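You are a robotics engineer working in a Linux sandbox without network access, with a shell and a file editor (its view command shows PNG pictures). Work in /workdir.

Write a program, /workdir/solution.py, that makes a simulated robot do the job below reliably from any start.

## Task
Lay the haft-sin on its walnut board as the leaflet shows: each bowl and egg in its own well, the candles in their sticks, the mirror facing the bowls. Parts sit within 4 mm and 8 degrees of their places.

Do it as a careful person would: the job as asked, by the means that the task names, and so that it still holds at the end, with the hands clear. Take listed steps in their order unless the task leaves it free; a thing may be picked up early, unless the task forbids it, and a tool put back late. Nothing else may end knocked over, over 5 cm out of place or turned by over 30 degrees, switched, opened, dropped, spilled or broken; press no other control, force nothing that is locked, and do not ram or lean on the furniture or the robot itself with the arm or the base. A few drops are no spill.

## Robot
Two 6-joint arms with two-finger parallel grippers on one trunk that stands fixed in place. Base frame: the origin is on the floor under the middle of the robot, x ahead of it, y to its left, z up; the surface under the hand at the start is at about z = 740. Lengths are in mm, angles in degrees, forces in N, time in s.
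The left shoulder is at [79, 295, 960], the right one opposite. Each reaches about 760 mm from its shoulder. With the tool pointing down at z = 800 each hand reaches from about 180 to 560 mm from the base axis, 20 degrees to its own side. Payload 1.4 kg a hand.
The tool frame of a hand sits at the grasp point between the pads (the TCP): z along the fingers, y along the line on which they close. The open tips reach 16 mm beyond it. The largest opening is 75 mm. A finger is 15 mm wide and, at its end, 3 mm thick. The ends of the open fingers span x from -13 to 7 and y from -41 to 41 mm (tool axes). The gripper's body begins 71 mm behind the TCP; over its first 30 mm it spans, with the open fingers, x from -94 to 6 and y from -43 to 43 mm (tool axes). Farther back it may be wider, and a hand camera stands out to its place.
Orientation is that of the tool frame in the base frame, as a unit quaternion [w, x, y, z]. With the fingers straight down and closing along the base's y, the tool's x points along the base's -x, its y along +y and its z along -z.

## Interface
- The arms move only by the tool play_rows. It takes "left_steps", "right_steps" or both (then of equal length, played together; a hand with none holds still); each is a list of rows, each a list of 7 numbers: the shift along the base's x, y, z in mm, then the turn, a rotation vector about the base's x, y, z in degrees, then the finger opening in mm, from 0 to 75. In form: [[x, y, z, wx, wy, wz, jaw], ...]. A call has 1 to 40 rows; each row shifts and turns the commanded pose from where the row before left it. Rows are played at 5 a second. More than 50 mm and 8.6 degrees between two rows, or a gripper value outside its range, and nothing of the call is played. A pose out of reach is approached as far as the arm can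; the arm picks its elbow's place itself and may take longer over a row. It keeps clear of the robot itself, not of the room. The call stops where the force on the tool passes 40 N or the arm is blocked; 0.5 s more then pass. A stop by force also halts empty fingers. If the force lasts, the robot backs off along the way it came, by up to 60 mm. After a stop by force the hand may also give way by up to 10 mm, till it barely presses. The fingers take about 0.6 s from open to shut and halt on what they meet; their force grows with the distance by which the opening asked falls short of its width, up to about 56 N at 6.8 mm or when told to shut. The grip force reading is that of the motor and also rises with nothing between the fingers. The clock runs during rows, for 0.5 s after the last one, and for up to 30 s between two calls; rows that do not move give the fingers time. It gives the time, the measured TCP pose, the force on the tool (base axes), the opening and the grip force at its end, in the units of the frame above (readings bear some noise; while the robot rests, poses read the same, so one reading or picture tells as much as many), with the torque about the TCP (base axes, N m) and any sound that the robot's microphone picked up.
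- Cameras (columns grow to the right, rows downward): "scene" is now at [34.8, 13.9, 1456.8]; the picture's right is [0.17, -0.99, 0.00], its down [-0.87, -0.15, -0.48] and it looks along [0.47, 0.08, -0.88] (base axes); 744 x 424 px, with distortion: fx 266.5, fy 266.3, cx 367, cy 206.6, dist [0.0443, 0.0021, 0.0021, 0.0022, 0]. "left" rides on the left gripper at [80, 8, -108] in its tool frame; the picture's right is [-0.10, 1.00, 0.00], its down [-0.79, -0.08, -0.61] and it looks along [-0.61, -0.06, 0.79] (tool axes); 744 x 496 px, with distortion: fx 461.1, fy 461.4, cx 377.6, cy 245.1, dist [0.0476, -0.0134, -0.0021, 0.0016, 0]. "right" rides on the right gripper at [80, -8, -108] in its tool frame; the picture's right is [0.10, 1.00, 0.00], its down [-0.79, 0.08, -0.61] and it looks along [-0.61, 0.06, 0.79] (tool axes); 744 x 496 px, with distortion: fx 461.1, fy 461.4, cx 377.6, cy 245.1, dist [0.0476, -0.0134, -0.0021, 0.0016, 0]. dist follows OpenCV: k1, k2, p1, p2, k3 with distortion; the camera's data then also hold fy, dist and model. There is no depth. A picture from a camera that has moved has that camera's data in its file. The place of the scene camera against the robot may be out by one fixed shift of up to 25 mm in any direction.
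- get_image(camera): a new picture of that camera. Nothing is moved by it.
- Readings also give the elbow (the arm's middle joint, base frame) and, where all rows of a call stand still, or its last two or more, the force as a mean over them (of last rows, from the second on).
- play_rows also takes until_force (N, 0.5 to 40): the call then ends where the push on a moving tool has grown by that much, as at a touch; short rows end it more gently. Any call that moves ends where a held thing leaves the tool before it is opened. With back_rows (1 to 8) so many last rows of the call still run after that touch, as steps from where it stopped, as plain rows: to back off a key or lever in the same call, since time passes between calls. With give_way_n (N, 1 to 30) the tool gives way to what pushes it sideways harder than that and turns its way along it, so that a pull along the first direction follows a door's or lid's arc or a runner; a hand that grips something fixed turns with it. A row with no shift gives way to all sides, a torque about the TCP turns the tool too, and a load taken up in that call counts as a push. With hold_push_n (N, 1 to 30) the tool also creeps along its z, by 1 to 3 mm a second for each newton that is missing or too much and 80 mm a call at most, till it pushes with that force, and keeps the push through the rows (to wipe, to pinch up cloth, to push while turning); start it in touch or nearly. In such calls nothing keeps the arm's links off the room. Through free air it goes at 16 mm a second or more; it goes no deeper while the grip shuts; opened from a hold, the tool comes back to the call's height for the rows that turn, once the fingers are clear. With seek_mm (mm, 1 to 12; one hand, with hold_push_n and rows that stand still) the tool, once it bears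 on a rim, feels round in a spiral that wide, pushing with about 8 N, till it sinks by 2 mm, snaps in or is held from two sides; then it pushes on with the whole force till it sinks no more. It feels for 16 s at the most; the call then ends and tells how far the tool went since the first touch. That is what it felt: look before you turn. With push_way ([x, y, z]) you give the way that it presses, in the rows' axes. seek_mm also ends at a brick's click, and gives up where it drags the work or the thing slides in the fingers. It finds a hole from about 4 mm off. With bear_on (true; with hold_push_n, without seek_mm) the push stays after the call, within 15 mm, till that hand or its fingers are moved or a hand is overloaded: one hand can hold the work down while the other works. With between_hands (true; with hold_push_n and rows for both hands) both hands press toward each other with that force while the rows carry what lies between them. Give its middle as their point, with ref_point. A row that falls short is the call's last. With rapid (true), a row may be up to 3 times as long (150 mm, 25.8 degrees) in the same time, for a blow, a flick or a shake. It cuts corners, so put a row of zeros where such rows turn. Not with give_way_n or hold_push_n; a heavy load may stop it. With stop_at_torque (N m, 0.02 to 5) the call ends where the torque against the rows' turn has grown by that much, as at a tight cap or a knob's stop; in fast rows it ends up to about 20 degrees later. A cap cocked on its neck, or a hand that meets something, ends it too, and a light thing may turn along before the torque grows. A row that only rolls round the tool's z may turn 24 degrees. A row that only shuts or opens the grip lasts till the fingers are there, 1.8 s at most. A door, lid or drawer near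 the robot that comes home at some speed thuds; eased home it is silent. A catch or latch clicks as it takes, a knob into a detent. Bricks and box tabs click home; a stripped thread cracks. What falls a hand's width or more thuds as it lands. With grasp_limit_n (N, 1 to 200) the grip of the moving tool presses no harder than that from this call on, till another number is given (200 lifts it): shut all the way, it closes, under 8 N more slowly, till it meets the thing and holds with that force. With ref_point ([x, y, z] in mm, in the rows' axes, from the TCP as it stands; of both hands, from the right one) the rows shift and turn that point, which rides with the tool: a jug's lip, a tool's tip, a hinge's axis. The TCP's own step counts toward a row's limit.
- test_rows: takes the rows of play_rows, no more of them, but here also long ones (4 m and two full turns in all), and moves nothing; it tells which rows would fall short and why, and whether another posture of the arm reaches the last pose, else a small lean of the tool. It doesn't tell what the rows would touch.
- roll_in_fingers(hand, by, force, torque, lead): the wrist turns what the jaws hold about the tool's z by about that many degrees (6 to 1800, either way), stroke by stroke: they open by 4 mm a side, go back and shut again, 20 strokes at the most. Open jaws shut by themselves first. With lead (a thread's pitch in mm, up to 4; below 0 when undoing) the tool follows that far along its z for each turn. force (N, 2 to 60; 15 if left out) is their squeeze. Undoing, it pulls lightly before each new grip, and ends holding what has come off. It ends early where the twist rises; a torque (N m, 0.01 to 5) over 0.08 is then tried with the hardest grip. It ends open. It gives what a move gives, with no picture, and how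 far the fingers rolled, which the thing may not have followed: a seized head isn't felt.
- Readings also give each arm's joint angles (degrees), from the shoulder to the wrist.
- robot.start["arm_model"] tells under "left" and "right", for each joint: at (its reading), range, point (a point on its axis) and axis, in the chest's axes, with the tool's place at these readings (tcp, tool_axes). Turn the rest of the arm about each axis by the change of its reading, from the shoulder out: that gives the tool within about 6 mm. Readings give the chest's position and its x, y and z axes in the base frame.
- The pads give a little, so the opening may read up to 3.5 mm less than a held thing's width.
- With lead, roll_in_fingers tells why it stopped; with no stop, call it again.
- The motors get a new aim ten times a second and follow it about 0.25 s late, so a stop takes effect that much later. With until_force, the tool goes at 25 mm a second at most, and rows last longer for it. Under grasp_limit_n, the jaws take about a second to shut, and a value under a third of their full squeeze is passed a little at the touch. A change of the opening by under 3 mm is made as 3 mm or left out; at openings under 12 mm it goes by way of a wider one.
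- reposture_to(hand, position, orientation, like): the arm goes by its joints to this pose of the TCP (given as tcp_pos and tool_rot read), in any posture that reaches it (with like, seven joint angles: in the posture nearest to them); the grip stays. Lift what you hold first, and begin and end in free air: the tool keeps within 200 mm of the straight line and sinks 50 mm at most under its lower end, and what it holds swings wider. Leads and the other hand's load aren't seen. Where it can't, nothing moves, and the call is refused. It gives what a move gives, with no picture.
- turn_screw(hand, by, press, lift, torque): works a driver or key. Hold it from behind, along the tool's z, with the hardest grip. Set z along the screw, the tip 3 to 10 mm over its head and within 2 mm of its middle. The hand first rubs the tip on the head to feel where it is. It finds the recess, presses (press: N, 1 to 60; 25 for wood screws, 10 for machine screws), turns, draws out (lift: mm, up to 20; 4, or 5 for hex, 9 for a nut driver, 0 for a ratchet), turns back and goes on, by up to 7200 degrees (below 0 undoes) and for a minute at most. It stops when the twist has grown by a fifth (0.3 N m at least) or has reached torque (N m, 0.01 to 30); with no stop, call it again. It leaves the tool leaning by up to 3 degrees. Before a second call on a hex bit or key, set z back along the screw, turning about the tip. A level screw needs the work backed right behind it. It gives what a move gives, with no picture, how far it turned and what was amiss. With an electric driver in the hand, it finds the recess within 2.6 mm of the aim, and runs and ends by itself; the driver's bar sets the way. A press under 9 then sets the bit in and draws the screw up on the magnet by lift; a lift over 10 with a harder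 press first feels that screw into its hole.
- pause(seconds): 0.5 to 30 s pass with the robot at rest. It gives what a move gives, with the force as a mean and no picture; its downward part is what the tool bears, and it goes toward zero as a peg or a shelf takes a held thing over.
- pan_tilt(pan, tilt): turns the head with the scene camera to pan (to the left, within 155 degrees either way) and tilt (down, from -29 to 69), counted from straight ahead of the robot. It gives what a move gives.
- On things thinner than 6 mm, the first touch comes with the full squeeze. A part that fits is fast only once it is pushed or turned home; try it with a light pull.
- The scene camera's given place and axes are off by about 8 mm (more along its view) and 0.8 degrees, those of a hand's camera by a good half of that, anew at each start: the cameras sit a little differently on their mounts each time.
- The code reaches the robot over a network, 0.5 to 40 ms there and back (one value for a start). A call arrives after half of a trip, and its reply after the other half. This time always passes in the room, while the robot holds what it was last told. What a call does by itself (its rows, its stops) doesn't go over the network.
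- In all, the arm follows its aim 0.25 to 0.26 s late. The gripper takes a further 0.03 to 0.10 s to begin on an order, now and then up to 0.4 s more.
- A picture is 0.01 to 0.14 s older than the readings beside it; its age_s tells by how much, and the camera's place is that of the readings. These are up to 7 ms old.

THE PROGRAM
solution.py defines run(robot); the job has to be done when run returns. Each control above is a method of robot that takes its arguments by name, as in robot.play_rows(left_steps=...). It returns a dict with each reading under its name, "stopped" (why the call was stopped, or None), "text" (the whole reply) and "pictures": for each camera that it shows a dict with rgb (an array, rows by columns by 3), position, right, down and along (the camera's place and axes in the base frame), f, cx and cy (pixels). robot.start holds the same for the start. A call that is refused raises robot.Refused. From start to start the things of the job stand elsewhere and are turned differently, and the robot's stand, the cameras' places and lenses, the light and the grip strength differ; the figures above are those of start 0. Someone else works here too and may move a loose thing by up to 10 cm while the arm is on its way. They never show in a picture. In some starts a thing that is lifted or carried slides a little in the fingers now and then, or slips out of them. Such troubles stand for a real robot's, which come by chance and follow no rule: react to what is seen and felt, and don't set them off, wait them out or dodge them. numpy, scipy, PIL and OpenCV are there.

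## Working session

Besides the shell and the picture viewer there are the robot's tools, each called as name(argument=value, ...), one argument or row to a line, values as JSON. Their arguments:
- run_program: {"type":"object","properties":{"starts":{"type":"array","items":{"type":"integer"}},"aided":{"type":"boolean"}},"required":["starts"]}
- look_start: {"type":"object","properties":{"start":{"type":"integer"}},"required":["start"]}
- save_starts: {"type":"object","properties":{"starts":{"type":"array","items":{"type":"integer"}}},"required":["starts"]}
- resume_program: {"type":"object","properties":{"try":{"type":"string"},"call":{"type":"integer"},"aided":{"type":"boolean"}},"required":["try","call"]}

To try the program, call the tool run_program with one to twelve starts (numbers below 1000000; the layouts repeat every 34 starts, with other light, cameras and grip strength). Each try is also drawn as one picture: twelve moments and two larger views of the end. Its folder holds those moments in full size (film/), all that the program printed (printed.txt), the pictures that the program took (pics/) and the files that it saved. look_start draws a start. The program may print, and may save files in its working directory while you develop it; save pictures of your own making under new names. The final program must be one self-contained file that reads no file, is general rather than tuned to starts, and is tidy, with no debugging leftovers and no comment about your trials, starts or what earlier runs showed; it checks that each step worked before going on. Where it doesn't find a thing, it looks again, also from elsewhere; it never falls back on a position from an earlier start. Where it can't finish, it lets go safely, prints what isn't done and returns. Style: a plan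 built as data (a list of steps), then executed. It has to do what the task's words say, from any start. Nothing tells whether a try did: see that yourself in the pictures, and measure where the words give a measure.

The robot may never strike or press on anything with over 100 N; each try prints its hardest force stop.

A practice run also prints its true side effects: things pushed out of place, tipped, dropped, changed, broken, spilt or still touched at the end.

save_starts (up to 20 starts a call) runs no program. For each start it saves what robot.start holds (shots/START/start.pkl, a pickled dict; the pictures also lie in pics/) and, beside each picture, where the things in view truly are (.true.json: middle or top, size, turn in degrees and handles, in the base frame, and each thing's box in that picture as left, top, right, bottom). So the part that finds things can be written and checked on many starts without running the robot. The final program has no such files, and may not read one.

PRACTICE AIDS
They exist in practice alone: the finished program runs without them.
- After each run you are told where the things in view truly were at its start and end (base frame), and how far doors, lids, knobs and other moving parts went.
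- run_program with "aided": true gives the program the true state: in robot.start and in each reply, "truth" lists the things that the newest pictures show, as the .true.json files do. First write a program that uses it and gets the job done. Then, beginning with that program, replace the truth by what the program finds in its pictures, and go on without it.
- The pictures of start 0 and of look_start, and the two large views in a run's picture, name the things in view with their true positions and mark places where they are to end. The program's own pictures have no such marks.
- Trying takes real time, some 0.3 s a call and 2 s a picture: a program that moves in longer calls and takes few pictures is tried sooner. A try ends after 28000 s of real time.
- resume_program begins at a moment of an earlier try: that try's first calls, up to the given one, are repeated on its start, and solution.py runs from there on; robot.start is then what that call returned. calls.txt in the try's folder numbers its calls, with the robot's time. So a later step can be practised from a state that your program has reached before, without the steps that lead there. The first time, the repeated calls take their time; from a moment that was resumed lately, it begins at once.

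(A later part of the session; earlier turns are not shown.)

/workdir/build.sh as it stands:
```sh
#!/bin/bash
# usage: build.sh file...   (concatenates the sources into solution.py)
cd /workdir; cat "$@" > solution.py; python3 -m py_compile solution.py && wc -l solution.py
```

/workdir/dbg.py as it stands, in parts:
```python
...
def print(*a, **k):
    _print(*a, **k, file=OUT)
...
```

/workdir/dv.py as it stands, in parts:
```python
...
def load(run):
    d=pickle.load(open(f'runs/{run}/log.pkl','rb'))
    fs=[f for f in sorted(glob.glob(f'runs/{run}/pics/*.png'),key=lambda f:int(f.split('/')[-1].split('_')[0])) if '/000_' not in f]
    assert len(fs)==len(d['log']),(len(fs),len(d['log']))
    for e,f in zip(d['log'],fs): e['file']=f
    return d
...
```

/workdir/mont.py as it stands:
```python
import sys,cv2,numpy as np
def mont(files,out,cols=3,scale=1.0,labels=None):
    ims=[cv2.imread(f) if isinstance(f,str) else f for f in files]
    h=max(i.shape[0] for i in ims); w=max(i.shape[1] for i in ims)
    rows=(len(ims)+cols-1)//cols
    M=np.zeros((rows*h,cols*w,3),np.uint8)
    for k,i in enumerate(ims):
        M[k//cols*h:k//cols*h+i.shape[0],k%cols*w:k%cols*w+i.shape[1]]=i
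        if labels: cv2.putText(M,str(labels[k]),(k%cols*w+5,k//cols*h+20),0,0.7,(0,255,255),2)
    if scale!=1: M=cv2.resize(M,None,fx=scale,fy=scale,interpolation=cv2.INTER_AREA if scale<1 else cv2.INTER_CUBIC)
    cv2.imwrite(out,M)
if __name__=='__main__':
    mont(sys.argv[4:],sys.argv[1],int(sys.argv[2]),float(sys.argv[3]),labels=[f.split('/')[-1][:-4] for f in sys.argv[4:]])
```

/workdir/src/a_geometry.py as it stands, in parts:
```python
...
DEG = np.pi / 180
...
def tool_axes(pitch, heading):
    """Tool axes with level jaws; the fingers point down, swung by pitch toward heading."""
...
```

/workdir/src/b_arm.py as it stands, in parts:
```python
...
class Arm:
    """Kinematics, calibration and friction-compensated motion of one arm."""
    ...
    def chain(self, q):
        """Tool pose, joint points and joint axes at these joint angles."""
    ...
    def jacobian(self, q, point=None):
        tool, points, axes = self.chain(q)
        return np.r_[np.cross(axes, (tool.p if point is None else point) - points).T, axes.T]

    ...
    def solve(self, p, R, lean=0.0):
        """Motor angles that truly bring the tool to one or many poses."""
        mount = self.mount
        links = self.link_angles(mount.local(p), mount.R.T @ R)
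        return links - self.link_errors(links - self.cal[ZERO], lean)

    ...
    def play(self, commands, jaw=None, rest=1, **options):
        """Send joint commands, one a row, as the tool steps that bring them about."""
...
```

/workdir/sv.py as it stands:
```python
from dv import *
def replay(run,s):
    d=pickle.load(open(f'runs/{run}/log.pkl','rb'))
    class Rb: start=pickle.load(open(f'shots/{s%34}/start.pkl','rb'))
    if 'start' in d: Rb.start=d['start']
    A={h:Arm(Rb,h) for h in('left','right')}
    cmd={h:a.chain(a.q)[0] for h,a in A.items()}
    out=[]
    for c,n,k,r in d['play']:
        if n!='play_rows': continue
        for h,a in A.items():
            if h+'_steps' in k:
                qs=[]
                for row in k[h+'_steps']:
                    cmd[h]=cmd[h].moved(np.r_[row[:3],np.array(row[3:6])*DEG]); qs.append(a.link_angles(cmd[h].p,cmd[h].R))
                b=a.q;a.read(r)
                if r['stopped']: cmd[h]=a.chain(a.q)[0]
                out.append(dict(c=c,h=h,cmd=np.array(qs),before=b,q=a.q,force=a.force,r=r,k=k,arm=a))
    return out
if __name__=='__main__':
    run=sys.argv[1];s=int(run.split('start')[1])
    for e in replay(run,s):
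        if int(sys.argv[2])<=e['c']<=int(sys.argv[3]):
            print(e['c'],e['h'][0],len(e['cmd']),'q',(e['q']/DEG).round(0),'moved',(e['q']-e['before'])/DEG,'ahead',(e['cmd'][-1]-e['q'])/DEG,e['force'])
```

```bash
cd /workdir; cat > t.py <<'EOF'
from sv import *
for e in replay('008_start0',0):
    if 43<=e['c']<=54:
        print(e['c'],e['r']['text'][:260].replace('\n',' | '))
        a=e['arm']
        for q in e['cmd']: print('     ',q/DEG,a.chain(q)[0].p)
        print('   =>',e['q']/DEG,a.chain(e['q'])[0].p)
EOF
python3 t.py; python3 - <<'EOF'
import pickle
s=pickle.load(open('/workdir/shots/0/start.pkl','rb'));print(s['arm_model']['left'])
EOF
```

```text
43 time_s: 91.7 | left_tcp_pos: [377.2, -130.2, 870.2] | left_tool_rot: [0.172, 0.411, 0.889, -0.102] | left_wrist_force: [2.0, -1.3, 2.4] | left_mean force: [1.59, -1.36, 1.45] | left_moment: [0.08, 0.06, -0.02] | left_gripper_width: 47.1 | left_finger_force: 0.0 | left_joint a
      [53.28 52.74 55.86 48.73 89.67  3.92] [ 375.84 -130.09  859.85]
   => [52.99 52.29 54.42 50.23 89.    3.6 ] [ 377.21 -130.23  870.19]
45 time_s: 93.7 | left_tcp_pos: [394.7, -149.4, 816.4] | left_tool_rot: [0.179, 0.412, 0.887, -0.106] | left_wrist_force: [-4.6, 7.4, 0.1] | left_moment: [0.08, 0.04, 0.05] | left_gripper_width: 47.1 | left_finger_force: 0.1 | left_joint angles: [52.7, 61.6, 0.0, 49.4, 45.0, 8
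      [52.98 54.65 52.74 48.26 88.98  2.73] [ 384.79 -139.04  859.65]
      [52.96 56.27 51.92 47.19 88.95  2.61] [ 388.02 -142.99  850.3 ]
      [52.41 58.31 50.73 46.01 87.92  2.49] [ 393.61 -146.44  839.07]
      [52.39 60.35 49.5  45.06 87.89  2.42] [ 396.82 -150.32  827.68]
      [52.37 62.69 48.04 44.1  87.88  2.37] [ 400.04 -154.2   814.44]
      [52.37 63.42 47.57 43.84 87.88  2.37] [ 400.92 -155.26  810.27]
      [52.37 63.42 47.57 43.84 87.88  2.37] [ 400.92 -155.26  810.27]
   => [52.71 61.61 49.38 44.97 88.8   3.2 ] [ 394.68 -149.37  816.41]
46 time_s: 94.6 | left_tcp_pos: [394.0, -148.1, 810.6] | left_tool_rot: [0.178, 0.412, 0.888, -0.106] | left_wrist_force: [1.2, -1.5, 1.5] | left_moment: [0.05, 0.05, 0.03] | left_gripper_width: 47.1 | left_finger_force: 0.0 | left_joint angles: [52.7, 61.9, 0.0, 50.2, 44.2, 8
      [52.1  63.7  50.43 42.87 88.06  2.28] [ 397.05 -144.99  793.21]
      [52.1  63.7  50.43 42.87 88.06  2.28] [ 397.05 -144.99  793.21]
   => [52.69 61.85 50.2  44.22 88.8   3.2 ] [ 394.02 -148.13  810.57]
47 time_s: 95.8 | left_tcp_pos: [402.1, -156.1, 824.4] | left_tool_rot: [0.197, 0.409, 0.883, -0.115] | left_wrist_force: [-1.6, 0.4, -1.2] | left_moment: [0.02, 0.03, 0.03] | left_gripper_width: 47.1 | left_finger_force: 0.1 | left_joint angles: [52.6, 61.4, 0.0, 48.7, 43.5, 
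      [52.03 61.71 49.51 42.62 88.04  2.23] [ 404.32 -153.13  817.36]
      [51.95 59.72 48.59 42.36 88.02  2.18] [ 410.91 -160.36  842.16]
      [51.95 59.72 48.59 42.36 88.02  2.18] [ 410.91 -160.36  842.16]
   => [52.55 61.34 48.68 43.51 88.82  3.1 ] [ 402.1  -156.13  824.37]
48 time_s: 97.4 | left_tcp_pos: [395.9, -149.0, 811.7] | left_tool_rot: [0.18, 0.412, 0.887, -0.107] | left_wrist_force: [-1.3, -2.0, 1.2] | left_moment: [0.0, -0.04, 0.04] | left_gripper_width: 47.1 | left_finger_force: 0.0 | left_joint angles: [52.6, 61.9, 0.0, 50.1, 43.9, 8
      [52.01 61.45 49.02 43.56 88.1   2.27] [ 403.96 -152.18  821.42]
      [52.07 63.19 49.46 44.76 88.18  2.36] [ 396.54 -143.35  801.42]
      [52.07 63.4  49.69 44.99 88.18  2.36] [ 394.87 -141.21  797.97]
      [52.07 63.62 49.93 45.22 88.18  2.36] [ 393.19 -139.05  794.56]
      [52.07 63.62 49.93 45.22 88.18  2.36] [ 393.19 -139.05  794.56]
   => [52.58 61.83 50.08 43.92 88.7   3.  ] [ 395.91 -149.03  811.66]
49 time_s: 98.5 | left_tcp_pos: [399.1, -152.1, 815.2] | left_tool_rot: [0.19, 0.41, 0.885, -0.112] | left_wrist_force: [4.4, -6.2, -0.5] | left_moment: [0.09, 0.03, -0.03] | left_gripper_width: 47.1 | left_finger_force: 0.0 | left_joint angles: [52.5, 61.5, 0.0, 50.3, 42.8, 8
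      [52.05 61.8  49.48 43.92 87.96  3.04] [ 400.06 -149.51  815.25]
      [52.04 59.98 49.03 42.63 87.73  3.72] [ 406.4  -159.29  836.79]
      [52.04 59.98 49.03 42.63 87.73  3.72] [ 406.4  -159.29  836.79]
   => [52.53 61.45 50.3  42.83 88.79  3.1 ] [ 399.13 -152.12  815.17]
50 time_s: 99.4 | left_tcp_pos: [393.6, -147.2, 805.7] | left_tool_rot: [0.178, 0.411, 0.887, -0.108] | left_wrist_force: [2.1, -2.4, -0.1] | left_moment: [0.07, -0.02, 0.0] | left_gripper_width: 47.1 | left_finger_force: 0.1 | left_joint angles: [52.6, 61.4, 0.0, 52.2, 42.3, 
      [52.13 63.21 49.29 44.55 87.67  3.77] [ 395.01 -146.6   802.45]
      [52.13 63.21 49.29 44.55 87.67  3.77] [ 395.01 -146.6   802.45]
   => [52.58 61.4  52.24 42.35 88.51  3.2 ] [ 393.62 -147.24  805.69]
51 time_s: 100.3 | left_tcp_pos: [386.7, -139.0, 793.2] | left_tool_rot: [0.163, 0.413, 0.891, -0.099] | left_wrist_force: [2.0, -1.3, 0.3] | left_moment: [0.05, 0.02, -0.05] | left_gripper_width: 47.1 | left_finger_force: 0.0 | left_joint angles: [52.7, 61.5, 0.0, 54.5, 42.1,
      [52.46 61.61 51.91 42.69 88.25  3.37] [ 393.69 -146.72  805.17]
      [52.46 61.61 51.91 42.69 88.25  3.37] [ 393.69 -146.72  805.17]
   => [52.69 61.48 54.52 42.13 88.7   3.2 ] [ 386.72 -139.03  793.18]
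52 time_s: 102.2 | left_tcp_pos: [386.8, -139.5, 793.3] | left_tool_rot: [0.163, 0.412, 0.891, -0.099] | left_wrist_force: [1.1, -1.5, -0.3] | left_mean force: [2.02, -2.82, -0.06] | left_moment: [0.02, 0.04, 0.03] | left_gripper_width: 25.5 | left_finger_force: 32.3 | left_join
      [52.46 61.61 51.91 42.69 88.25  3.37] [ 393.69 -146.72  805.17]
      [52.46 61.61 51.91 42.69 88.25  3.37] [ 393.69 -146.72  805.17]
      [52.46 61.61 51.91 42.69 88.25  3.37] [ 393.69 -146.72  805.17]
   => [52.71 61.46 54.57 41.99 88.7   3.2 ] [ 386.8  -139.49  793.29]
54 time_s: 103.8 | left_tcp_pos: [381.2, -132.8, 808.1] | left_tool_rot: [0.145, 0.415, 0.894, -0.089] | left_wrist_force: [-0.1, -1.5, -3.3] | left_moment: [0.01, 0.01, 0.02] | left_gripper_width: 25.5 | left_finger_force: 32.3 | left_joint angles: [52.8, 60.9, 0.0, 51.7, 47.
      [52.7  59.34 53.04 44.28 88.69  3.19] [ 389.15 -142.4   818.79]
      [52.69 58.74 52.08 45.84 88.69  3.18] [ 388.95 -141.89  827.96]
      [52.67 58.19 50.95 47.52 88.68  3.16] [ 388.77 -141.39  837.43]
      [52.66 57.94 50.35 48.38 88.68  3.15] [ 388.65 -141.11  842.21]
      [52.66 57.94 50.35 48.38 88.68  3.15] [ 388.65 -141.11  842.21]
   => [52.77 60.93 51.72 47.8  88.71  3.1 ] [ 381.19 -132.81  808.11]
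{'at': [13.9, 10.6, 0.01, 87.23, 81.45, 89.53, 13.53], 'range': [[-148.0, 173.0], [-88.0, 118.0], [0.0, 0.0], [2.0, 175.0], [-88.0, 88.0], [2.0, 178.0], [-118.0, 118.0]], 'point': [[60.0, 300.0, -40.9], [79.4, 295.2, 0.0], [79.4, 295.2, 0.0], [126.5, 283.5, 259.5], [370.1, 223.3, 285.6], [409.3, 213.6, 212.1], [371.4, 222.7, 176.3]], 'axis': [[0.0, 0.0, -1.0], [0.2402, 0.9707, 0.0], [0.0, 0.0, 0.0], [0.2402, 0.9707, 0.0], [0.2402, 0.9707, 0.0], [0.9707, -0.2401, 0.0126], [-0.0103, 0.0109, 0.9999]], 'slides': [False, False, False, False, False, False, False], 'tcp': [328.7, 221.5, 44.8], 'tool_axes': [[-0.9999, 0.0064, -0.0103], [0.0066, 0.9999, -0.0109], [0.0103, -0.0109, -0.9999]]}
```

```bash
cd /workdir; cat > t.py <<'EOF'
from sv import *
E=replay('008_start0',0)
for e in E:
    if e['c'] in (47,49,50,54): print(e['c'],e['r']['text'],'\n')
print(E[5]['r'].keys())
EOF
python3 t.py; sed -n 40,60p runs/008_start0/calls.txt | cut -c1-200
```

```text
47 time_s: 95.8
left_tcp_pos: [402.1, -156.1, 824.4]
left_tool_rot: [0.197, 0.409, 0.883, -0.115]
left_wrist_force: [-1.6, 0.4, -1.2]
left_moment: [0.02, 0.03, 0.03]
left_gripper_width: 47.1
left_finger_force: 0.1
left_joint angles: [52.6, 61.4, 0.0, 48.7, 43.5, 88.8, 3.1]
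left_elbow: [213.1, 99.9, 1087.0]
right_tcp_pos: [214.5, -511.0, 990.7]
right_tool_rot: [0.071, 0.389, 0.918, -0.014]
right_wrist_force: [1.1, -1.6, 0.4]
right_moment: [-0.01, -0.05, 0.04]
right_gripper_width: 75.0
right_finger_force: 0.0
right_joint angles: [-54.2, -0.1, 0.0, 101.5, 70.8, 87.2, -8.0]
right_elbow: [71.0, -316.0, 1224.0]
left joints allow a turn about the tool's z of: [120.0, -110.0]
chest position: [0.1, 0.0, 960.1]
chest axes: [[1.0, 0.0, 0.0], [0.0, 1.0, 0.0], [0.0, 0.0, 1.0]]
head pan, tilt: [9.8, 61.4] 

49 time_s: 98.5
left_tcp_pos: [399.1, -152.1, 815.2]
left_tool_rot: [0.19, 0.41, 0.885, -0.112]
left_wrist_force: [4.4, -6.2, -0.5]
left_moment: [0.09, 0.03, -0.03]
left_gripper_width: 47.1
left_finger_force: 0.0
left_joint angles: [52.5, 61.5, 0.0, 50.3, 42.8, 88.8, 3.1]
left_elbow: [212.7, 100.0, 1086.0]
right_tcp_pos: [214.4, -510.5, 990.5]
right_tool_rot: [0.072, 0.39, 0.918, -0.014]
right_wrist_force: [1.5, -1.9, 0.2]
right_moment: [0.01, -0.04, 0.01]
right_gripper_width: 75.0
right_finger_force: 0.1
right_joint angles: [-54.2, -0.2, 0.0, 101.5, 70.8, 87.2, -8.0]
right_elbow: [71.0, -316.0, 1224.0]
left joints allow a turn about the tool's z of: [120.0, -110.0]
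chest position: [0.1, 0.0, 960.1]
chest axes: [[1.0, 0.0, 0.0], [0.0, 1.0, 0.0], [0.0, 0.0, 1.0]]
head pan, tilt: [9.8, 61.4] 

50 time_s: 99.4
left_tcp_pos: [393.6, -147.2, 805.7]
left_tool_rot: [0.178, 0.411, 0.887, -0.108]
left_wrist_force: [2.1, -2.4, -0.1]
left_moment: [0.07, -0.02, 0.0]
left_gripper_width: 47.1
left_finger_force: 0.1
left_joint angles: [52.6, 61.4, 0.0, 52.2, 42.3, 88.5, 3.2]
left_elbow: [212.7, 100.0, 1086.0]
right_tcp_pos: [214.3, -510.5, 990.5]
right_tool_rot: [0.072, 0.39, 0.918, -0.014]
right_wrist_force: [1.2, -2.3, 0.9]
right_moment: [-0.01, -0.06, 0.06]
right_gripper_width: 75.0
right_finger_force: 0.0
right_joint angles: [-54.2, -0.2, 0.0, 101.5, 70.8, 87.2, -8.0]
right_elbow: [71.0, -316.0, 1224.0]
left joints allow a turn about the tool's z of: [120.0, -110.0]
chest position: [0.1, 0.0, 960.1]
chest axes: [[1.0, 0.0, 0.0], [0.0, 1.0, 0.0], [0.0, 0.0, 1.0]]
head pan, tilt: [9.8, 61.4] 

54 time_s: 103.8
left_tcp_pos: [381.2, -132.8, 808.1]
left_tool_rot: [0.145, 0.415, 0.894, -0.089]
left_wrist_force: [-0.1, -1.5, -3.3]
left_moment: [0.01, 0.01, 0.02]
left_gripper_width: 25.5
left_finger_force: 32.3
left_joint angles: [52.8, 60.9, 0.0, 51.7, 47.8, 88.7, 3.1]
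left_elbow: [212.2, 100.0, 1088.0]
right_tcp_pos: [214.0, -510.3, 990.4]
right_tool_rot: [0.072, 0.39, 0.918, -0.014]
right_wrist_force: [1.1, -1.3, -0.2]
right_moment: [-0.01, -0.02, 0.08]
right_gripper_width: 75.0
right_finger_force: 0.0
right_joint angles: [-54.3, -0.2, 0.0, 101.5, 70.8, 87.2, -8.0]
right_elbow: [71.0, -314.8, 1223.9]
left joints allow a turn about the tool's z of: [120.0, -110.0]
chest position: [0.1, 0.0, 960.1]
chest axes: [[1.0, 0.0, 0.0], [0.0, 1.0, 0.0], [0.0, 0.0, 1.0]]
head pan, tilt: [9.8, 61.4] 

dict_keys(['stopped', 'text', 'time_s', 'left_tcp_pos', 'left_tool_rot', 'left_wrist_force', 'left_moment', 'left_gripper_width', 'left_finger_force', 'left_joint angles', 'left_elbow', 'right_tcp_pos', 'right_tool_rot', 'right_wrist_force', 'right_moment', 'right_gripper_width', 'right_finger_force', 'right_joint angles', 'right_elbow', "left joints allow a turn about the tool's z of", 'chest position', 'chest axes', 'head pan, tilt'])
40 77.7 s get_image
41 82.3 s play_rows
42 91.0 s play_rows
43 91.7 s play_rows
44 91.7 s get_image
45 93.7 s play_rows
46 94.6 s play_rows
47 95.8 s play_rows
48 97.4 s play_rows
49 98.5 s play_rows
50 99.4 s play_rows
51 100.3 s play_rows
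52 102.2 s play_rows
53 102.2 s get_image
54 103.8 s play_rows
55 108.5 s play_rows
56 108.5 s get_image
57 109.6 s play_rows
58 110.5 s play_rows
59 111.4 s play_rows
60 112.3 s play_rows
```

```bash
cd /workdir; cat > t.py <<'EOF'
from sv import *
X=[];T=[];I=[]
for run,s in (('008_start0',0),('008_start2',2),('008_start33',33)):
  for e in replay(run,s):
    a=e['arm'];J=a.jacobian(e['q']);J[:3]/=1000
    tau=-J.T@np.r_[e['r'][e['h']+'_wrist_force'],e['r'][e['h']+'_moment']]
    X.append((e['cmd'][-1]-e['q'])/DEG);T.append(tau);I.append((s,e['c'],e['h']))
    if s==0 and 40<e['c']<72: print(e['c'],X[-1],tau)
X=np.array(X);T=np.array(T)
for j in range(6):
    k=np.polyfit(X[:,j],T[:,j],1);print(j,k,(T[:,j]-np.polyval(k,X[:,j])).std(),np.corrcoef(X[:,j],T[:,j])[0,1])
EOF
python3 t.py
```

```text
41 [-0.69 -1.05  0.37  1.38  0.67  0.55] [-0.22  0.06  0.81  0.74  0.12  0.08]
42 [ 0.26  0.43  1.78 -1.84  0.67  0.42] [ 0.72  0.7   0.66  0.31 -0.17  0.08]
43 [ 0.29  0.45  1.44 -1.49  0.66  0.32] [ 0.43  1.34  1.2   0.56 -0.12  0.04]
45 [-0.34  1.81 -1.81 -1.13 -0.92 -0.83] [ 0.46 -1.28 -2.39 -2.14 -0.15  0.01]
46 [-0.59  1.86  0.23 -1.35 -0.74 -0.92] [ 0.07  1.03  0.92  0.47 -0.01 -0.04]
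47 [-0.6  -1.62 -0.1  -1.16 -0.79 -0.92] [-0.56 -0.87 -0.75 -0.42  0.16 -0.07]
48 [-0.51  1.79 -0.15  1.3  -0.52 -0.64] [-1.22  0.79  0.61  0.28  0.33 -0.13]
49 [-0.49 -1.47 -1.27 -0.2  -1.06  0.62] [-0.14  0.74  1.81  1.67  0.01  0.01]
50 [-0.45  1.8  -2.95  2.21 -0.84  0.57] [ 0.14  0.39  0.82  0.71 -0.1   0.03]
51 [-0.24  0.13 -2.61  0.56 -0.45  0.17] [ 0.4   0.48  0.69  0.5  -0.13  0.08]
52 [-0.26  0.16 -2.66  0.7  -0.44  0.17] [ 0.02  0.11  0.42  0.39  0.01 -0.04]
54 [-0.11 -3.   -1.37  0.57 -0.03  0.05] [-0.51 -1.55 -0.65  0.13  0.14 -0.06]
55 [-0.42  0.92  0.79 -1.74  0.42 -0.72] [ 0.13  0.2   0.01 -0.15 -0.02 -0.02]
57 [ 0.48  1.2   0.65 -1.96  1.06 -0.78] [-0.03 -0.12 -0.08 -0.07  0.1  -0.07]
58 [ 0.34  1.28  0.37 -1.69  0.91  0.44] [ 0.36  0.37  0.52  0.21 -0.07  0.08]
59 [-0.17  1.38  0.32 -1.56  1.05  0.64] [ 0.09  0.21  0.4   0.17 -0.01  0.07]
60 [-0.36  1.47  0.26 -1.28  0.87  0.72] [-0.46  0.38  0.33  0.06  0.22 -0.04]
61 [-0.24  1.17  0.65 -1.81 -0.71  0.73] [-0.16 -0.33 -0.39 -0.23  0.01  0.02]
62 [-0.19  1.15  0.97 -2.26 -0.57  0.58] [ 0.09  1.39  0.84  0.11 -0.08  0.06]
63 [-0.15  1.53  1.15 -2.28 -0.49  0.48] [-0.2   2.72  1.64  0.29  0.03 -0.01]
64 [-0.13  1.91  1.45 -3.01 -0.39  0.38] [-0.25  4.23  2.55  0.5   0.1  -0.02]
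65 [-0.13  2.27  1.78 -3.75 -0.3   0.3 ] [-0.02  4.65  2.39  0.21 -0.04  0.04]
67 [-0.03  0.44  0.33 -0.55 -0.2   0.19] [-0.3   2.12  0.7  -0.13  0.09 -0.02]
68 [-0.03  0.44  0.32 -0.56 -0.19  0.19] [-0.14 -0.02  0.02 -0.    0.04  0.01]
69 [ 0.43 -1.63 -0.61  1.04  0.9   0.76] [-0.01 -0.32 -0.08  0.13  0.05  0.  ]
71 [-0.44 -1.29  1.13  0.9  -0.93 -0.68] [ 0.04  0.51  1.47  0.86 -0.01 -0.03]
0 [0.36 0.01] 0.2683237233717672 0.3703790177625102
1 [0.69 0.19] 1.3988367033598519 0.587280466643861
2 [0.96 0.09] 0.861353010145543 0.7716621726083428
3 [-0.04 -0.03] 0.6873730097107181 -0.07502651651361245
4 [0.04 0.  ] 0.10586440904853625 0.30507287609981837
5 [0.06 0.  ] 0.06602937296144867 0.4326156907680494
```

```bash
cd /workdir; python3 - <<'EOF'
import pickle
d=pickle.load(open('runs/008_start0/log.pkl','rb'))
R={c:k['left_steps'] for c,n,k,r in d['play'] if c in (49,50,51)}
src=f'''
import numpy as np
R={R!r}
def run(robot):
    def go(tag,rows):
        r=robot.play_rows(left_steps=[[float(x) for x in row] for row in rows]);print(tag,r['time_s'],r['left_tcp_pos'],r['left_joint angles'])
    def back(rows): return [list(-np.array(r[:6]))+[r[6]] for r in rows[::-1]]
    def split(rows,n): return [list(np.array(r[:6])/n)+[r[6]] for r in rows for k in range(n)]
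    z=[0]*6+[R[49][0][6]]
    print(robot.start['left_tcp_pos'],robot.start['left_joint angles'])
    for c in (49,50,51):
        go(f'slow {{c}}',split(R[c],6))
    print(robot.test_rows(left_steps=back(R[51])+back(R[50]))['text'][:400])
    for c in (51,50):
        go(f'slow back {{c}}',split(back(R[c]),6))
    go('fast 50',R[50]);go('rest',[z]*5);go('rest',[z]*10)
    go('fast back 50',back(R[50]));go('rest',[z]*5)
    go('half 50',split(R[50],2));go('rest',[z]*5)
'''
open('solution.py','w').write(src)
EOF
```

```text
(no output)
```

resume_program(
  try="008_start0",
  call=48,
)

```text
start 0: the program ran to its end; ended at 123 s after 13 calls; force stops 0; side effects: none; picture: runs/009_start0/film.png
truly, at the start (base frame, mm): walnut haft-sin board middle [420.0, 90.0, 751.0], turned -90.0 degrees; garlic bowl middle [328.0, 362.0, 772.0], turned -81.0 degrees; sumac bowl middle [391.0, 494.0, 764.0], turned -81.0 degrees; coin bowl middle [490.0, 387.0, 766.0], turned -81.0 degrees; oleaster bowl middle [315.0, 447.0, 768.0], turned -81.0 degrees; apple bowl middle [415.0, 340.0, 779.0], turned -81.0 degrees; sprout bowl middle [473.0, 492.0, 774.0], turned -104.0 degrees; pudding bowl middle [403.0, 417.0, 762.0], turned -81.0 degrees; pink painted egg ornament middle [322.0, -264.0, 776.0], turned -92.0 degrees; brass candlestick middle [405.0, -139.0, 778.0], turned -92.0 degrees; red candle middle [485.0, -140.0, 786.0], turned -92.0 degrees; yellow painted egg ornament middle [326.0, -164.0, 776.0], turned -92.0 degrees; brass candlestick middle [399.0, -295.0, 778.0], turned -92.0 degrees; red candle middle [479.0, -300.0, 786.0], turned -92.0 degrees; brass mirror foot middle [422.0, -213.0, 756.0], turned -56.0 degrees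; arched mirror middle [495.0, -221.0, 801.0], turned -92.0 degrees
truly, at the end (base frame, mm): walnut haft-sin board middle [420.0, 90.0, 751.0], turned -90.0 degrees; garlic bowl middle [328.0, 362.0, 772.0], turned -81.0 degrees; sumac bowl middle [391.0, 494.0, 764.0], turned -81.0 degrees; coin bowl middle [490.0, 387.0, 766.0], turned -81.0 degrees; oleaster bowl middle [315.0, 447.0, 768.0], turned -81.0 degrees; apple bowl middle [415.0, 340.0, 779.0], turned -81.0 degrees; sprout bowl middle [473.0, 492.0, 774.0], turned -104.0 degrees; pudding bowl middle [403.0, 417.0, 762.0], turned -81.0 degrees; pink painted egg ornament middle [322.0, -264.0, 776.0], turned -92.0 degrees; brass candlestick middle [405.0, -139.0, 778.0], turned -92.0 degrees; yellow painted egg ornament middle [326.0, -164.0, 776.0], turned -92.0 degrees; brass candlestick middle [399.0, -295.0, 778.0], turned -92.0 degrees; red candle middle [479.0, -300.0, 786.0], turned -92.0 degrees; brass mirror foot middle [422.0, -213.0, 756.0], turned -56.0 degrees; arched mirror middle [495.0, -221.0, 801.0], turned -92.0 degrees; white candle tray middle [407.0, -217.0, 750.0], turned -92.0 degrees
[395.8, -149.2, 811.8] [52.6, 61.9, 0.0, 50.1, 43.9, 88.7, 3.0]
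slow 49 101.5 [396.9, -148.2, 813.5] [52.5, 61.5, 0.0, 50.3, 43.9, 88.8, 3.1]
slow 50 104.4 [397.2, -150.3, 812.1] [52.5, 61.8, 0.0, 50.2, 43.4, 88.6, 3.1]
slow 51 107.3 [391.9, -143.6, 802.4] [52.6, 61.9, 0.0, 51.8, 43.4, 88.7, 3.1]
every row is in reach
slow back 51 110.3 [395.7, -147.9, 810.5] [52.5, 61.7, 0.0, 50.6, 43.6, 88.6, 3.1]
slow back 50 113.2 [398.4, -149.5, 813.5] [52.4, 61.5, 0.0, 50.4, 43.2, 88.7, 3.1]
fast 50 114.1 [397.3, -150.0, 811.4] [52.5, 61.8, 0.0, 50.4, 43.2, 88.6, 3.3]
rest 115.7 [397.3, -149.9, 811.2] [52.5, 61.8, 0.0, 50.4, 43.2, 88.6, 3.3]
rest 118.2 [397.3, -149.8, 811.0] [52.5, 61.8, 0.0, 50.4, 43.2, 88.6, 3.3]
fast back 50 119.1 [399.1, -150.9, 815.1] [52.4, 61.5, 0.0, 50.2, 43.2, 88.7, 3.3]
rest 120.6 [399.4, -151.6, 816.4] [52.4, 61.5, 0.0, 50.0, 43.2, 88.7, 3.4]
half 50 121.9 [398.7, -151.6, 814.1] [52.4, 61.7, 0.0, 49.9, 43.2, 88.6, 3.4]
rest 123.4 [398.7, -151.6, 814.0] [52.4, 61.7, 0.0, 49.9, 43.2, 88.6, 3.4]
```

```bash
cd /workdir; cat > exp2.py <<'EOF'

np.set_printoptions(precision=2,suppress=True,linewidth=200)
import pickle
def run(robot):
    arm=Arm(robot,'left');other=Arm(robot,'right')
    out=[]
    other.play(np.linspace(other.q,other.solve(np.array([230,-500,990.]),tool_axes(10*DEG,-45*DEG)),10)[1:])
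    for q0 in ([30,45,50,57,89,3],[30,20,100,35,89,3]):
        q0=np.array(q0)*DEG
        arm.play(np.linspace(arm.command,q0,12)[1:]);arm.play([q0],rest=5)
        for j in (1,2,3):
            for d in np.r_[0:3:.5,3:-3:-.5,-3:.1:.5]:
                c=q0.copy();c[j]+=d*DEG;r=arm.play([c]);out.append((j,d,c,arm.q,r['time_s']))
        for k in range(16):
            c=q0+np.array([0,1.7,-.7,1.2,0,0])*DEG*(-1)**k*(1 if k<8 else [1,1,-1,1,1,1]);c=np.array(c);r=arm.play([c]);out.append((9,k,c,arm.q,r['time_s']))
    pickle.dump(out,open('out.pkl','wb'))
EOF
sed -i 's/\*(1 if k<8 else \[1,1,-1,1,1,1\])/*np.array([1,1,1 if k<8 else -1,1,1,1])/' exp2.py; ./build.sh src/a_*.py src/b_*.py exp2.py
```

```text
383 solution.py
```

run_program(
  starts=[0],
  aided=true,
)

```text
start 0: the program ran to its end; ended at 180 s after 187 calls; force stops 0; side effects: none; picture: runs/010_start0/film.png
truly, at the start (base frame, mm): walnut haft-sin board middle [420.0, 90.0, 751.0], turned -90.0 degrees; garlic bowl middle [328.0, 362.0, 772.0], turned -81.0 degrees; sumac bowl middle [391.0, 494.0, 764.0], turned -81.0 degrees; coin bowl middle [490.0, 387.0, 766.0], turned -81.0 degrees; oleaster bowl middle [315.0, 447.0, 768.0], turned -81.0 degrees; apple bowl middle [415.0, 340.0, 779.0], turned -81.0 degrees; sprout bowl middle [473.0, 492.0, 774.0], turned -104.0 degrees; pudding bowl middle [403.0, 417.0, 762.0], turned -81.0 degrees; pink painted egg ornament middle [322.0, -264.0, 776.0], turned -92.0 degrees; brass candlestick middle [405.0, -139.0, 778.0], turned -92.0 degrees; red candle middle [485.0, -140.0, 786.0], turned -92.0 degrees; yellow painted egg ornament middle [326.0, -164.0, 776.0], turned -92.0 degrees; brass candlestick middle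 [399.0, -295.0, 778.0], turned -92.0 degrees; red candle middle [479.0, -300.0, 786.0], turned -92.0 degrees; brass mirror foot middle [422.0, -213.0, 756.0], turned -56.0 degrees; arched mirror middle [495.0, -221.0, 801.0], turned -92.0 degrees
truly, at the end (base frame, mm): walnut haft-sin board middle [420.0, 90.0, 751.0], turned -90.0 degrees; garlic bowl middle [328.0, 362.0, 772.0], turned -81.0 degrees; sumac bowl middle [391.0, 494.0, 764.0], turned -81.0 degrees; coin bowl middle [490.0, 387.0, 766.0], turned -81.0 degrees; oleaster bowl middle [315.0, 447.0, 768.0], turned -81.0 degrees; apple bowl middle [415.0, 340.0, 779.0], turned -81.0 degrees; sprout bowl middle [473.0, 492.0, 774.0], turned -104.0 degrees; pudding bowl middle [403.0, 417.0, 762.0], turned -81.0 degrees; pink painted egg ornament middle [322.0, -264.0, 776.0], turned -92.0 degrees; brass candlestick middle [405.0, -139.0, 778.0], turned -92.0 degrees; red candle middle [485.0, -140.0, 786.0], turned -92.0 degrees; yellow painted egg ornament middle [326.0, -164.0, 776.0], turned -92.0 degrees; brass candlestick middle [399.0, -295.0, 778.0], turned -92.0 degrees; red candle middle [479.0, -300.0, 786.0], turned -92.0 degrees; brass mirror foot middle [422.0, -213.0, 756.0], turned -56.0 degrees; arched mirror middle [495.0, -221.0, 801.0], turned -92.0 degrees
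```

```bash
cd /workdir; cat > t.py <<'EOF'
from dv import *
O=pickle.load(open('runs/010_start0/out.pkl','rb'))
n=len(O)//2
for a,b in zip(O[:n],O[n:]):
    print(a[0],'%5.1f'%a[1],((a[3]-O[0][2])/DEG)[1:4],((a[2]-a[3])/DEG)[1:4],'  |  ',((b[3]-O[n][2])/DEG)[1:4],((b[2]-b[3])/DEG)[1:4])
EOF
python3 t.py
```

```text
1   0.0 [-1.45  1.    1.34] [ 1.45 -1.   -1.34]   |   [ 1.49 -0.52  1.49] [-1.49  0.52 -1.49]
1   0.5 [-1.4   0.98  0.57] [ 1.9  -0.98 -0.57]   |   [ 1.48 -0.5   1.01] [-0.98  0.5  -1.01]
1   1.0 [-0.83  0.99  0.6 ] [ 1.83 -0.99 -0.6 ]   |   [ 1.54 -0.5   1.03] [-0.54  0.5  -1.03]
1   1.5 [-0.29  1.04  0.54] [ 1.79 -1.04 -0.54]   |   [ 1.54 -0.47  0.96] [-0.04  0.47 -0.96]
1   2.0 [0.3 1.1 0.5] [ 1.7 -1.1 -0.5]   |   [ 1.58 -0.4   0.92] [ 0.42  0.4  -0.92]
1   2.5 [0.48 1.   0.51] [ 2.02 -1.   -0.51]   |   [ 1.66 -0.4   0.87] [ 0.84  0.4  -0.87]
1   3.0 [1.7  0.54 0.35] [ 1.3  -0.54 -0.35]   |   [ 1.71 -0.38  0.82] [ 1.29  0.38 -0.82]
1   2.5 [1.88 0.01 0.42] [ 0.62 -0.01 -0.42]   |   [ 1.7  -0.41  0.89] [ 0.8   0.41 -0.89]
1   2.0 [ 1.84 -0.56  0.42] [ 0.16  0.56 -0.42]   |   [ 1.68 -0.42  0.89] [ 0.32  0.42 -0.89]
1   1.5 [ 1.78 -0.52  0.39] [-0.28  0.52 -0.39]   |   [ 1.62 -0.41  0.88] [-0.12  0.41 -0.88]
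1   1.0 [ 1.8  -0.68  0.53] [-0.8   0.68 -0.53]   |   [ 1.53 -0.4   0.93] [-0.53  0.4  -0.93]
1   0.5 [ 1.68 -0.47  0.45] [-1.18  0.47 -0.45]   |   [ 1.5  -0.48  1.02] [-1.    0.48 -1.02]
1   0.0 [ 1.67 -0.62  0.5 ] [-1.67  0.62 -0.5 ]   |   [ 1.5 -0.5  1. ] [-1.5  0.5 -1. ]
1  -0.5 [ 1.7  -0.81  0.58] [-2.2   0.81 -0.58]   |   [ 1.12 -0.47  1.02] [-1.62  0.47 -1.02]
1  -1.0 [ 1.57 -0.9   0.72] [-2.57  0.9  -0.72]   |   [ 0.78 -0.5   1.01] [-1.78  0.5  -1.01]
1  -1.5 [ 0.57 -0.87  0.73] [-2.07  0.87 -0.73]   |   [-0.02 -0.49  1.02] [-1.48  0.49 -1.02]
1  -2.0 [ 0.46 -0.73  0.69] [-2.46  0.73 -0.69]   |   [-0.31 -0.51  1.09] [-1.69  0.51 -1.09]
1  -2.5 [-0.31 -0.82  0.79] [-2.19  0.82 -0.79]   |   [-0.93 -0.52  1.1 ] [-1.57  0.52 -1.1 ]
1  -3.0 [-0.54 -0.8   0.82] [-2.46  0.8  -0.82]   |   [-1.14 -0.57  1.15] [-1.86  0.57 -1.15]
1  -2.5 [-0.69 -0.19  0.81] [-1.81  0.19 -0.81]   |   [-1.21 -0.51  1.1 ] [-1.29  0.51 -1.1 ]
1  -2.0 [-0.7  -0.12  0.77] [-1.3   0.12 -0.77]   |   [-1.19 -0.47  1.02] [-0.81  0.47 -1.02]
1  -1.5 [-0.76  0.09  0.63] [-0.74 -0.09 -0.63]   |   [-1.15 -0.43  1.  ] [-0.35  0.43 -1.  ]
1  -1.0 [-0.77  0.17  0.6 ] [-0.23 -0.17 -0.6 ]   |   [-1.13 -0.42  1.  ] [ 0.13  0.42 -1.  ]
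1  -0.5 [-0.65 -0.04  0.68] [ 0.15  0.04 -0.68]   |   [-1.1  -0.41  0.99] [ 0.6   0.41 -0.99]
1   0.0 [-0.66  0.13  0.61] [ 0.66 -0.13 -0.61]   |   [-1.08 -0.35  0.94] [ 1.08  0.35 -0.94]
2   0.0 [-0.66  0.13  0.61] [ 0.66 -0.13 -0.61]   |   [-1.08 -0.35  0.94] [ 1.08  0.35 -0.94]
2   0.5 [-0.57  0.16  0.69] [ 0.57  0.34 -0.69]   |   [-1.06 -0.31  0.92] [ 1.06  0.81 -0.92]
2   1.0 [-0.54  0.59  0.71] [ 0.54  0.41 -0.71]   |   [-1.  -0.2  0.9] [ 1.   1.2 -0.9]
2   1.5 [-0.49  0.91  0.71] [ 0.49  0.59 -0.71]   |   [-1.    0.21  0.91] [ 1.    1.29 -0.91]
2   2.0 [-0.48  2.1   0.69] [ 0.48 -0.1  -0.69]   |   [-1.01  0.81  0.91] [ 1.01  1.19 -0.91]
2   2.5 [-0.4  2.3  0.8] [ 0.4  0.2 -0.8]   |   [-0.98  1.32  0.91] [ 0.98  1.18 -0.91]
2   3.0 [-0.32  3.04  0.66] [ 0.32 -0.04 -0.66]   |   [-0.91  1.6   0.91] [ 0.91  1.4  -0.91]
2   2.5 [-0.43  3.3   0.52] [ 0.43 -0.8  -0.52]   |   [-0.91  1.6   0.91] [ 0.91  0.9  -0.91]
2   2.0 [-0.42  3.13  0.54] [ 0.42 -1.13 -0.54]   |   [-0.93  1.61  0.92] [ 0.93  0.39 -0.92]
2   1.5 [-0.56  1.48  0.35] [ 0.56  0.02 -0.35]   |   [-0.93  1.59  0.91] [ 0.93 -0.09 -0.91]
2   1.0 [-0.6   1.51  0.31] [ 0.6  -0.51 -0.31]   |   [-0.97  1.6   0.89] [ 0.97 -0.6  -0.89]
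2   0.5 [-0.58  1.43  0.32] [ 0.58 -0.93 -0.32]   |   [-0.93  0.98  0.89] [ 0.93 -0.48 -0.89]
2   0.0 [-0.59  0.49  0.39] [ 0.59 -0.49 -0.39]   |   [-0.94  0.95  0.88] [ 0.94 -0.95 -0.88]
2  -0.5 [-0.71  0.72  0.23] [ 0.71 -1.22 -0.23]   |   [-0.94  0.6   0.92] [ 0.94 -1.1  -0.92]
2  -1.0 [-0.65  0.18  0.3 ] [ 0.65 -1.18 -0.3 ]   |   [-0.96 -0.01  0.82] [ 0.96 -0.99 -0.82]
2  -1.5 [-0.79 -0.91  0.08] [ 0.79 -0.59 -0.08]   |   [-0.95 -0.29  0.84] [ 0.95 -1.21 -0.84]
2  -2.0 [-0.81 -1.    0.1 ] [ 0.81 -1.   -0.1 ]   |   [-0.93 -1.19  0.82] [ 0.93 -0.81 -0.82]
2  -2.5 [-0.82 -1.2   0.11] [ 0.82 -1.3  -0.11]   |   [-0.94 -1.43  0.79] [ 0.94 -1.07 -0.79]
2  -3.0 [-0.99 -2.78 -0.08] [ 0.99 -0.22  0.08]   |   [-0.94 -1.77  0.84] [ 0.94 -1.23 -0.84]
2  -2.5 [-0.78 -3.17  0.13] [ 0.78  0.67 -0.13]   |   [-0.94 -1.79  0.83] [ 0.94 -0.71 -0.83]
2  -2.0 [-0.79 -2.47  0.13] [ 0.79  0.47 -0.13]   |   [-0.93 -1.79  0.82] [ 0.93 -0.21 -0.82]
2  -1.5 [-0.78 -2.45  0.15] [ 0.78  0.95 -0.15]   |   [-0.92 -1.78  0.83] [ 0.92  0.28 -0.83]
2  -1.0 [-0.62 -1.02  0.29] [ 0.62  0.02 -0.29]   |   [-0.92 -1.78  0.83] [ 0.92  0.78 -0.83]
2  -0.5 [-0.57 -1.07  0.32] [ 0.57  0.57 -0.32]   |   [-0.9  -1.22  0.78] [ 0.9   0.72 -0.78]
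2   0.0 [-0.53 -0.46  0.36] [ 0.53  0.46 -0.36]   |   [-0.84 -0.72  0.81] [ 0.84  0.72 -0.81]
3   0.0 [-0.55 -0.4   0.33] [ 0.55  0.4  -0.33]   |   [-0.83 -0.71  0.81] [ 0.83  0.71 -0.81]
3   0.5 [-0.59 -0.28  0.32] [0.59 0.28 0.18]   |   [-0.82 -0.69  0.82] [ 0.82  0.69 -0.32]
3   1.0 [-0.54 -0.37  0.36] [0.54 0.37 0.64]   |   [-0.81 -0.67  0.83] [0.81 0.67 0.17]
3   1.5 [-0.53 -0.4   0.41] [0.53 0.4  1.09]   |   [-0.82 -0.67  0.84] [0.82 0.67 0.66]
3   2.0 [-0.6  -0.21  0.89] [0.6  0.21 1.11]   |   [-0.82 -0.64  0.87] [0.82 0.64 1.13]
3   2.5 [-0.59 -0.17  1.53] [0.59 0.17 0.97]   |   [-0.8  -0.65  1.56] [0.8  0.65 0.94]
3   3.0 [-0.53  0.47  1.69] [ 0.53 -0.47  1.31]   |   [-0.81 -0.62  1.59] [0.81 0.62 1.41]
3   2.5 [-0.57  0.65  1.74] [ 0.57 -0.65  0.76]   |   [-0.79 -0.61  1.59] [0.79 0.61 0.91]
3   2.0 [-0.51  0.49  1.8 ] [ 0.51 -0.49  0.2 ]   |   [-0.79 -0.61  1.59] [0.79 0.61 0.41]
3   1.5 [-0.57  0.63  1.72] [ 0.57 -0.63 -0.22]   |   [-0.79 -0.61  1.59] [ 0.79  0.61 -0.09]
3   1.0 [-0.51  0.47  1.77] [ 0.51 -0.47 -0.77]   |   [-0.77 -0.61  1.57] [ 0.77  0.61 -0.57]
3   0.5 [-0.51  0.27  1.57] [ 0.51 -0.27 -1.07]   |   [-0.78 -0.57  1.51] [ 0.78  0.57 -1.01]
3   0.0 [-0.6   0.29  1.38] [ 0.6  -0.29 -1.38]   |   [-0.74 -0.6   1.52] [ 0.74  0.6  -1.52]
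3  -0.5 [-0.59  0.01  1.2 ] [ 0.59 -0.01 -1.7 ]   |   [-0.77 -0.59  0.85] [ 0.77  0.59 -1.35]
3  -1.0 [-0.56  0.01  0.69] [ 0.56 -0.01 -1.69]   |   [-0.71 -0.62  0.09] [ 0.71  0.62 -1.09]
3  -1.5 [-0.53 -0.1   0.22] [ 0.53  0.1  -1.72]   |   [-0.7  -0.61 -0.01] [ 0.7   0.61 -1.49]
3  -2.0 [-0.53 -0.12 -0.5 ] [ 0.53  0.12 -1.5 ]   |   [-0.71 -0.61 -0.5 ] [ 0.71  0.61 -1.5 ]
3  -2.5 [-0.49 -0.18 -1.18] [ 0.49  0.18 -1.32]   |   [-0.72 -0.58 -0.97] [ 0.72  0.58 -1.53]
3  -3.0 [-0.57 -0.1  -1.31] [ 0.57  0.1  -1.69]   |   [-0.72 -0.58 -1.58] [ 0.72  0.58 -1.42]
3  -2.5 [-0.49 -0.39 -1.19] [ 0.49  0.39 -1.31]   |   [-0.74 -0.55 -1.62] [ 0.74  0.55 -0.88]
3  -2.0 [-0.52 -0.32 -1.31] [ 0.52  0.32 -0.69]   |   [-0.76 -0.54 -1.61] [ 0.76  0.54 -0.39]
3  -1.5 [-0.52 -0.3  -1.29] [ 0.52  0.3  -0.21]   |   [-0.71 -0.52 -1.61] [0.71 0.52 0.11]
3  -1.0 [-0.46 -0.43 -1.21] [0.46 0.43 0.21]   |   [-0.72 -0.49 -1.58] [0.72 0.49 0.58]
3  -0.5 [-0.53 -0.22 -1.1 ] [0.53 0.22 0.6 ]   |   [-0.72 -0.45 -1.35] [0.72 0.45 0.85]
3   0.0 [-0.46 -0.37 -0.99] [0.46 0.37 0.99]   |   [-0.74 -0.49 -1.07] [0.74 0.49 1.07]
9   0.0 [-0.01 -0.06  0.16] [ 1.71 -0.64  1.04]   |   [ 0.28 -0.41  0.3 ] [ 1.42 -0.29  0.9 ]
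9   1.0 [-0.06 -0.39  0.29] [-1.64  1.09 -1.49]   |   [-0.16 -0.18  0.45] [-1.54  0.88 -1.65]
9   2.0 [ 1.31 -2.29  1.21] [ 0.39  1.59 -0.01]   |   [0.03 0.   0.29] [ 1.67 -0.7   0.91]
9   3.0 [ 1.36 -1.79  1.23] [-3.06  2.49 -2.43]   |   [-0.2  -0.09  0.41] [-1.5   0.79 -1.61]
9   4.0 [ 1.36 -1.34  0.97] [0.34 0.64 0.23]   |   [0.   0.02 0.31] [ 1.7  -0.72  0.89]
9   5.0 [ 1.21 -1.45  1.05] [-2.91  2.15 -2.25]   |   [-0.15 -0.12  0.21] [-1.55  0.82 -1.41]
9   6.0 [ 1.35 -1.34  0.88] [0.35 0.64 0.32]   |   [ 0.7  -0.06  0.65] [ 1.   -0.64  0.55]
9   7.0 [ 1.27 -0.99  0.53] [-2.97  1.69 -1.73]   |   [ 0.24 -0.18  0.79] [-1.94  0.88 -1.99]
9   8.0 [1.21 0.02 0.12] [0.49 0.68 1.08]   |   [ 0.41 -0.02  0.63] [1.29 0.72 0.57]
9   9.0 [ 0.3  -0.29  0.11] [-2.   -0.41 -1.31]   |   [ 0.19 -0.17  0.03] [-1.89 -0.53 -1.23]
9  10.0 [0.61 0.68 0.08] [1.09 0.02 1.12]   |   [ 0.4   0.26 -0.05] [1.3  0.44 1.25]
9  11.0 [-0.9  1.  -1.1] [-0.8 -1.7 -0.1]   |   [ 0.2  -0.38  0.12] [-1.9  -0.32 -1.32]
9  12.0 [-0.02  1.33  0.14] [ 1.72 -0.63  1.06]   |   [ 0.43 -0.2   0.59] [1.27 0.9  0.61]
9  13.0 [-0.27 -0.32  0.12] [-1.43 -0.38 -1.32]   |   [ 0.2  -0.59  0.71] [-1.9  -0.11 -1.91]
9  14.0 [1.28 0.02 0.94] [0.42 0.68 0.26]   |   [ 0.38 -0.4   0.81] [1.32 1.1  0.39]
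9  15.0 [ 1.15 -0.91  0.72] [-2.85  0.21 -1.92]   |   [ 0.2  -0.58  0.91] [-1.9  -0.12 -2.11]
```

```bash
cd /workdir; cat > exp2.py <<'EOF'

np.set_printoptions(precision=2,suppress=True,linewidth=200)
import pickle
def run(robot):
    arm=Arm(robot,'left');other=Arm(robot,'right')
    out=[]
    other.play(np.linspace(other.q,other.solve(np.array([230,-500,990.]),tool_axes(10*DEG,-45*DEG)),10)[1:])
    q0=np.array([30,20,100,35,89,3])*DEG
    for mode in (0,1,2):
      for j in (0,1,2,3,4):
        c=q0.copy();c[j]-=4*DEG
        arm.play(np.linspace(arm.command,c,5)[1:]);c[j]+=3.5*DEG;arm.play(np.linspace(arm.command,c,8)[1:],rest=3)
        for d in range(16):
            b=c.copy();c=c.copy();c[j]+=.1*DEG
            w=c.copy();w[j]-=.8*DEG
            r=arm.play([[c],[w,c],[c]][mode],rest=[1,1,8][mode]);out.append((mode,j,c,arm.q,r['time_s']))
    pickle.dump(out,open('out.pkl','wb'))
EOF
./build.sh src/a_*.py src/b_*.py exp2.py
```

```text
384 solution.py
```

resume_program(
  try="008_start0",
  call=2,
)

```text
start 0: the program crashed; ended at 9 s after 0 calls; force stops 0; side effects: none; picture: runs/011_start0/film.png
truly, at the start (base frame, mm): walnut haft-sin board middle [420.0, 90.0, 751.0], turned -90.0 degrees; garlic bowl middle [328.0, 362.0, 772.0], turned -81.0 degrees; sumac bowl middle [391.0, 494.0, 764.0], turned -81.0 degrees; coin bowl middle [490.0, 387.0, 766.0], turned -81.0 degrees; oleaster bowl middle [315.0, 447.0, 768.0], turned -81.0 degrees; apple bowl middle [415.0, 340.0, 779.0], turned -81.0 degrees; sprout bowl middle [473.0, 492.0, 774.0], turned -104.0 degrees; pudding bowl middle [403.0, 417.0, 762.0], turned -81.0 degrees; pink painted egg ornament middle [322.0, -264.0, 776.0], turned -92.0 degrees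; brass candlestick middle [405.0, -139.0, 778.0], turned -92.0 degrees; red candle middle [485.0, -140.0, 786.0], turned -92.0 degrees; yellow painted egg ornament middle [326.0, -164.0, 776.0], turned -92.0 degrees; brass candlestick middle [399.0, -295.0, 778.0], turned -92.0 degrees; red candle middle [479.0, -300.0, 786.0], turned -92.0 degrees; brass mirror foot middle [422.0, -213.0, 756.0], turned -56.0 degrees; arched mirror middle [495.0, -221.0, 801.0], turned -92.0 degrees
truly, at the end (base frame, mm): walnut haft-sin board middle [420.0, 90.0, 751.0], turned -90.0 degrees; garlic bowl middle [328.0, 362.0, 772.0], turned -81.0 degrees; sumac bowl middle [391.0, 494.0, 764.0], turned -81.0 degrees; coin bowl middle [490.0, 387.0, 766.0], turned -81.0 degrees; oleaster bowl middle [315.0, 447.0, 768.0], turned -81.0 degrees; apple bowl middle [415.0, 340.0, 779.0], turned -81.0 degrees; sprout bowl middle [473.0, 492.0, 774.0], turned -104.0 degrees; pudding bowl middle [403.0, 417.0, 762.0], turned -81.0 degrees; pink painted egg ornament middle [322.0, -264.0, 776.0], turned -92.0 degrees; brass candlestick middle [405.0, -139.0, 778.0], turned -92.0 degrees; red candle middle [485.0, -140.0, 786.0], turned -92.0 degrees; yellow painted egg ornament middle [326.0, -164.0, 776.0], turned -92.0 degrees; brass candlestick middle [399.0, -295.0, 778.0], turned -92.0 degrees; red candle middle [479.0, -300.0, 786.0], turned -92.0 degrees; brass mirror foot middle [422.0, -213.0, 756.0], turned -56.0 degrees; arched mirror middle [495.0, -221.0, 801.0], turned -92.0 degrees
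Traceback (most recent call last):
  File "solution.py", line 372, in run
    arm=Arm(robot,'left');other=Arm(robot,'right')
  File "solution.py", line 144, in __init__
    self.camera_design = self.chain(self.q)[0].inv() @ stated_pose(start["pictures"][name])
                                                                   ~~~~~~~~~~~~~~~~~^^^^^^
KeyError: 'left'
```

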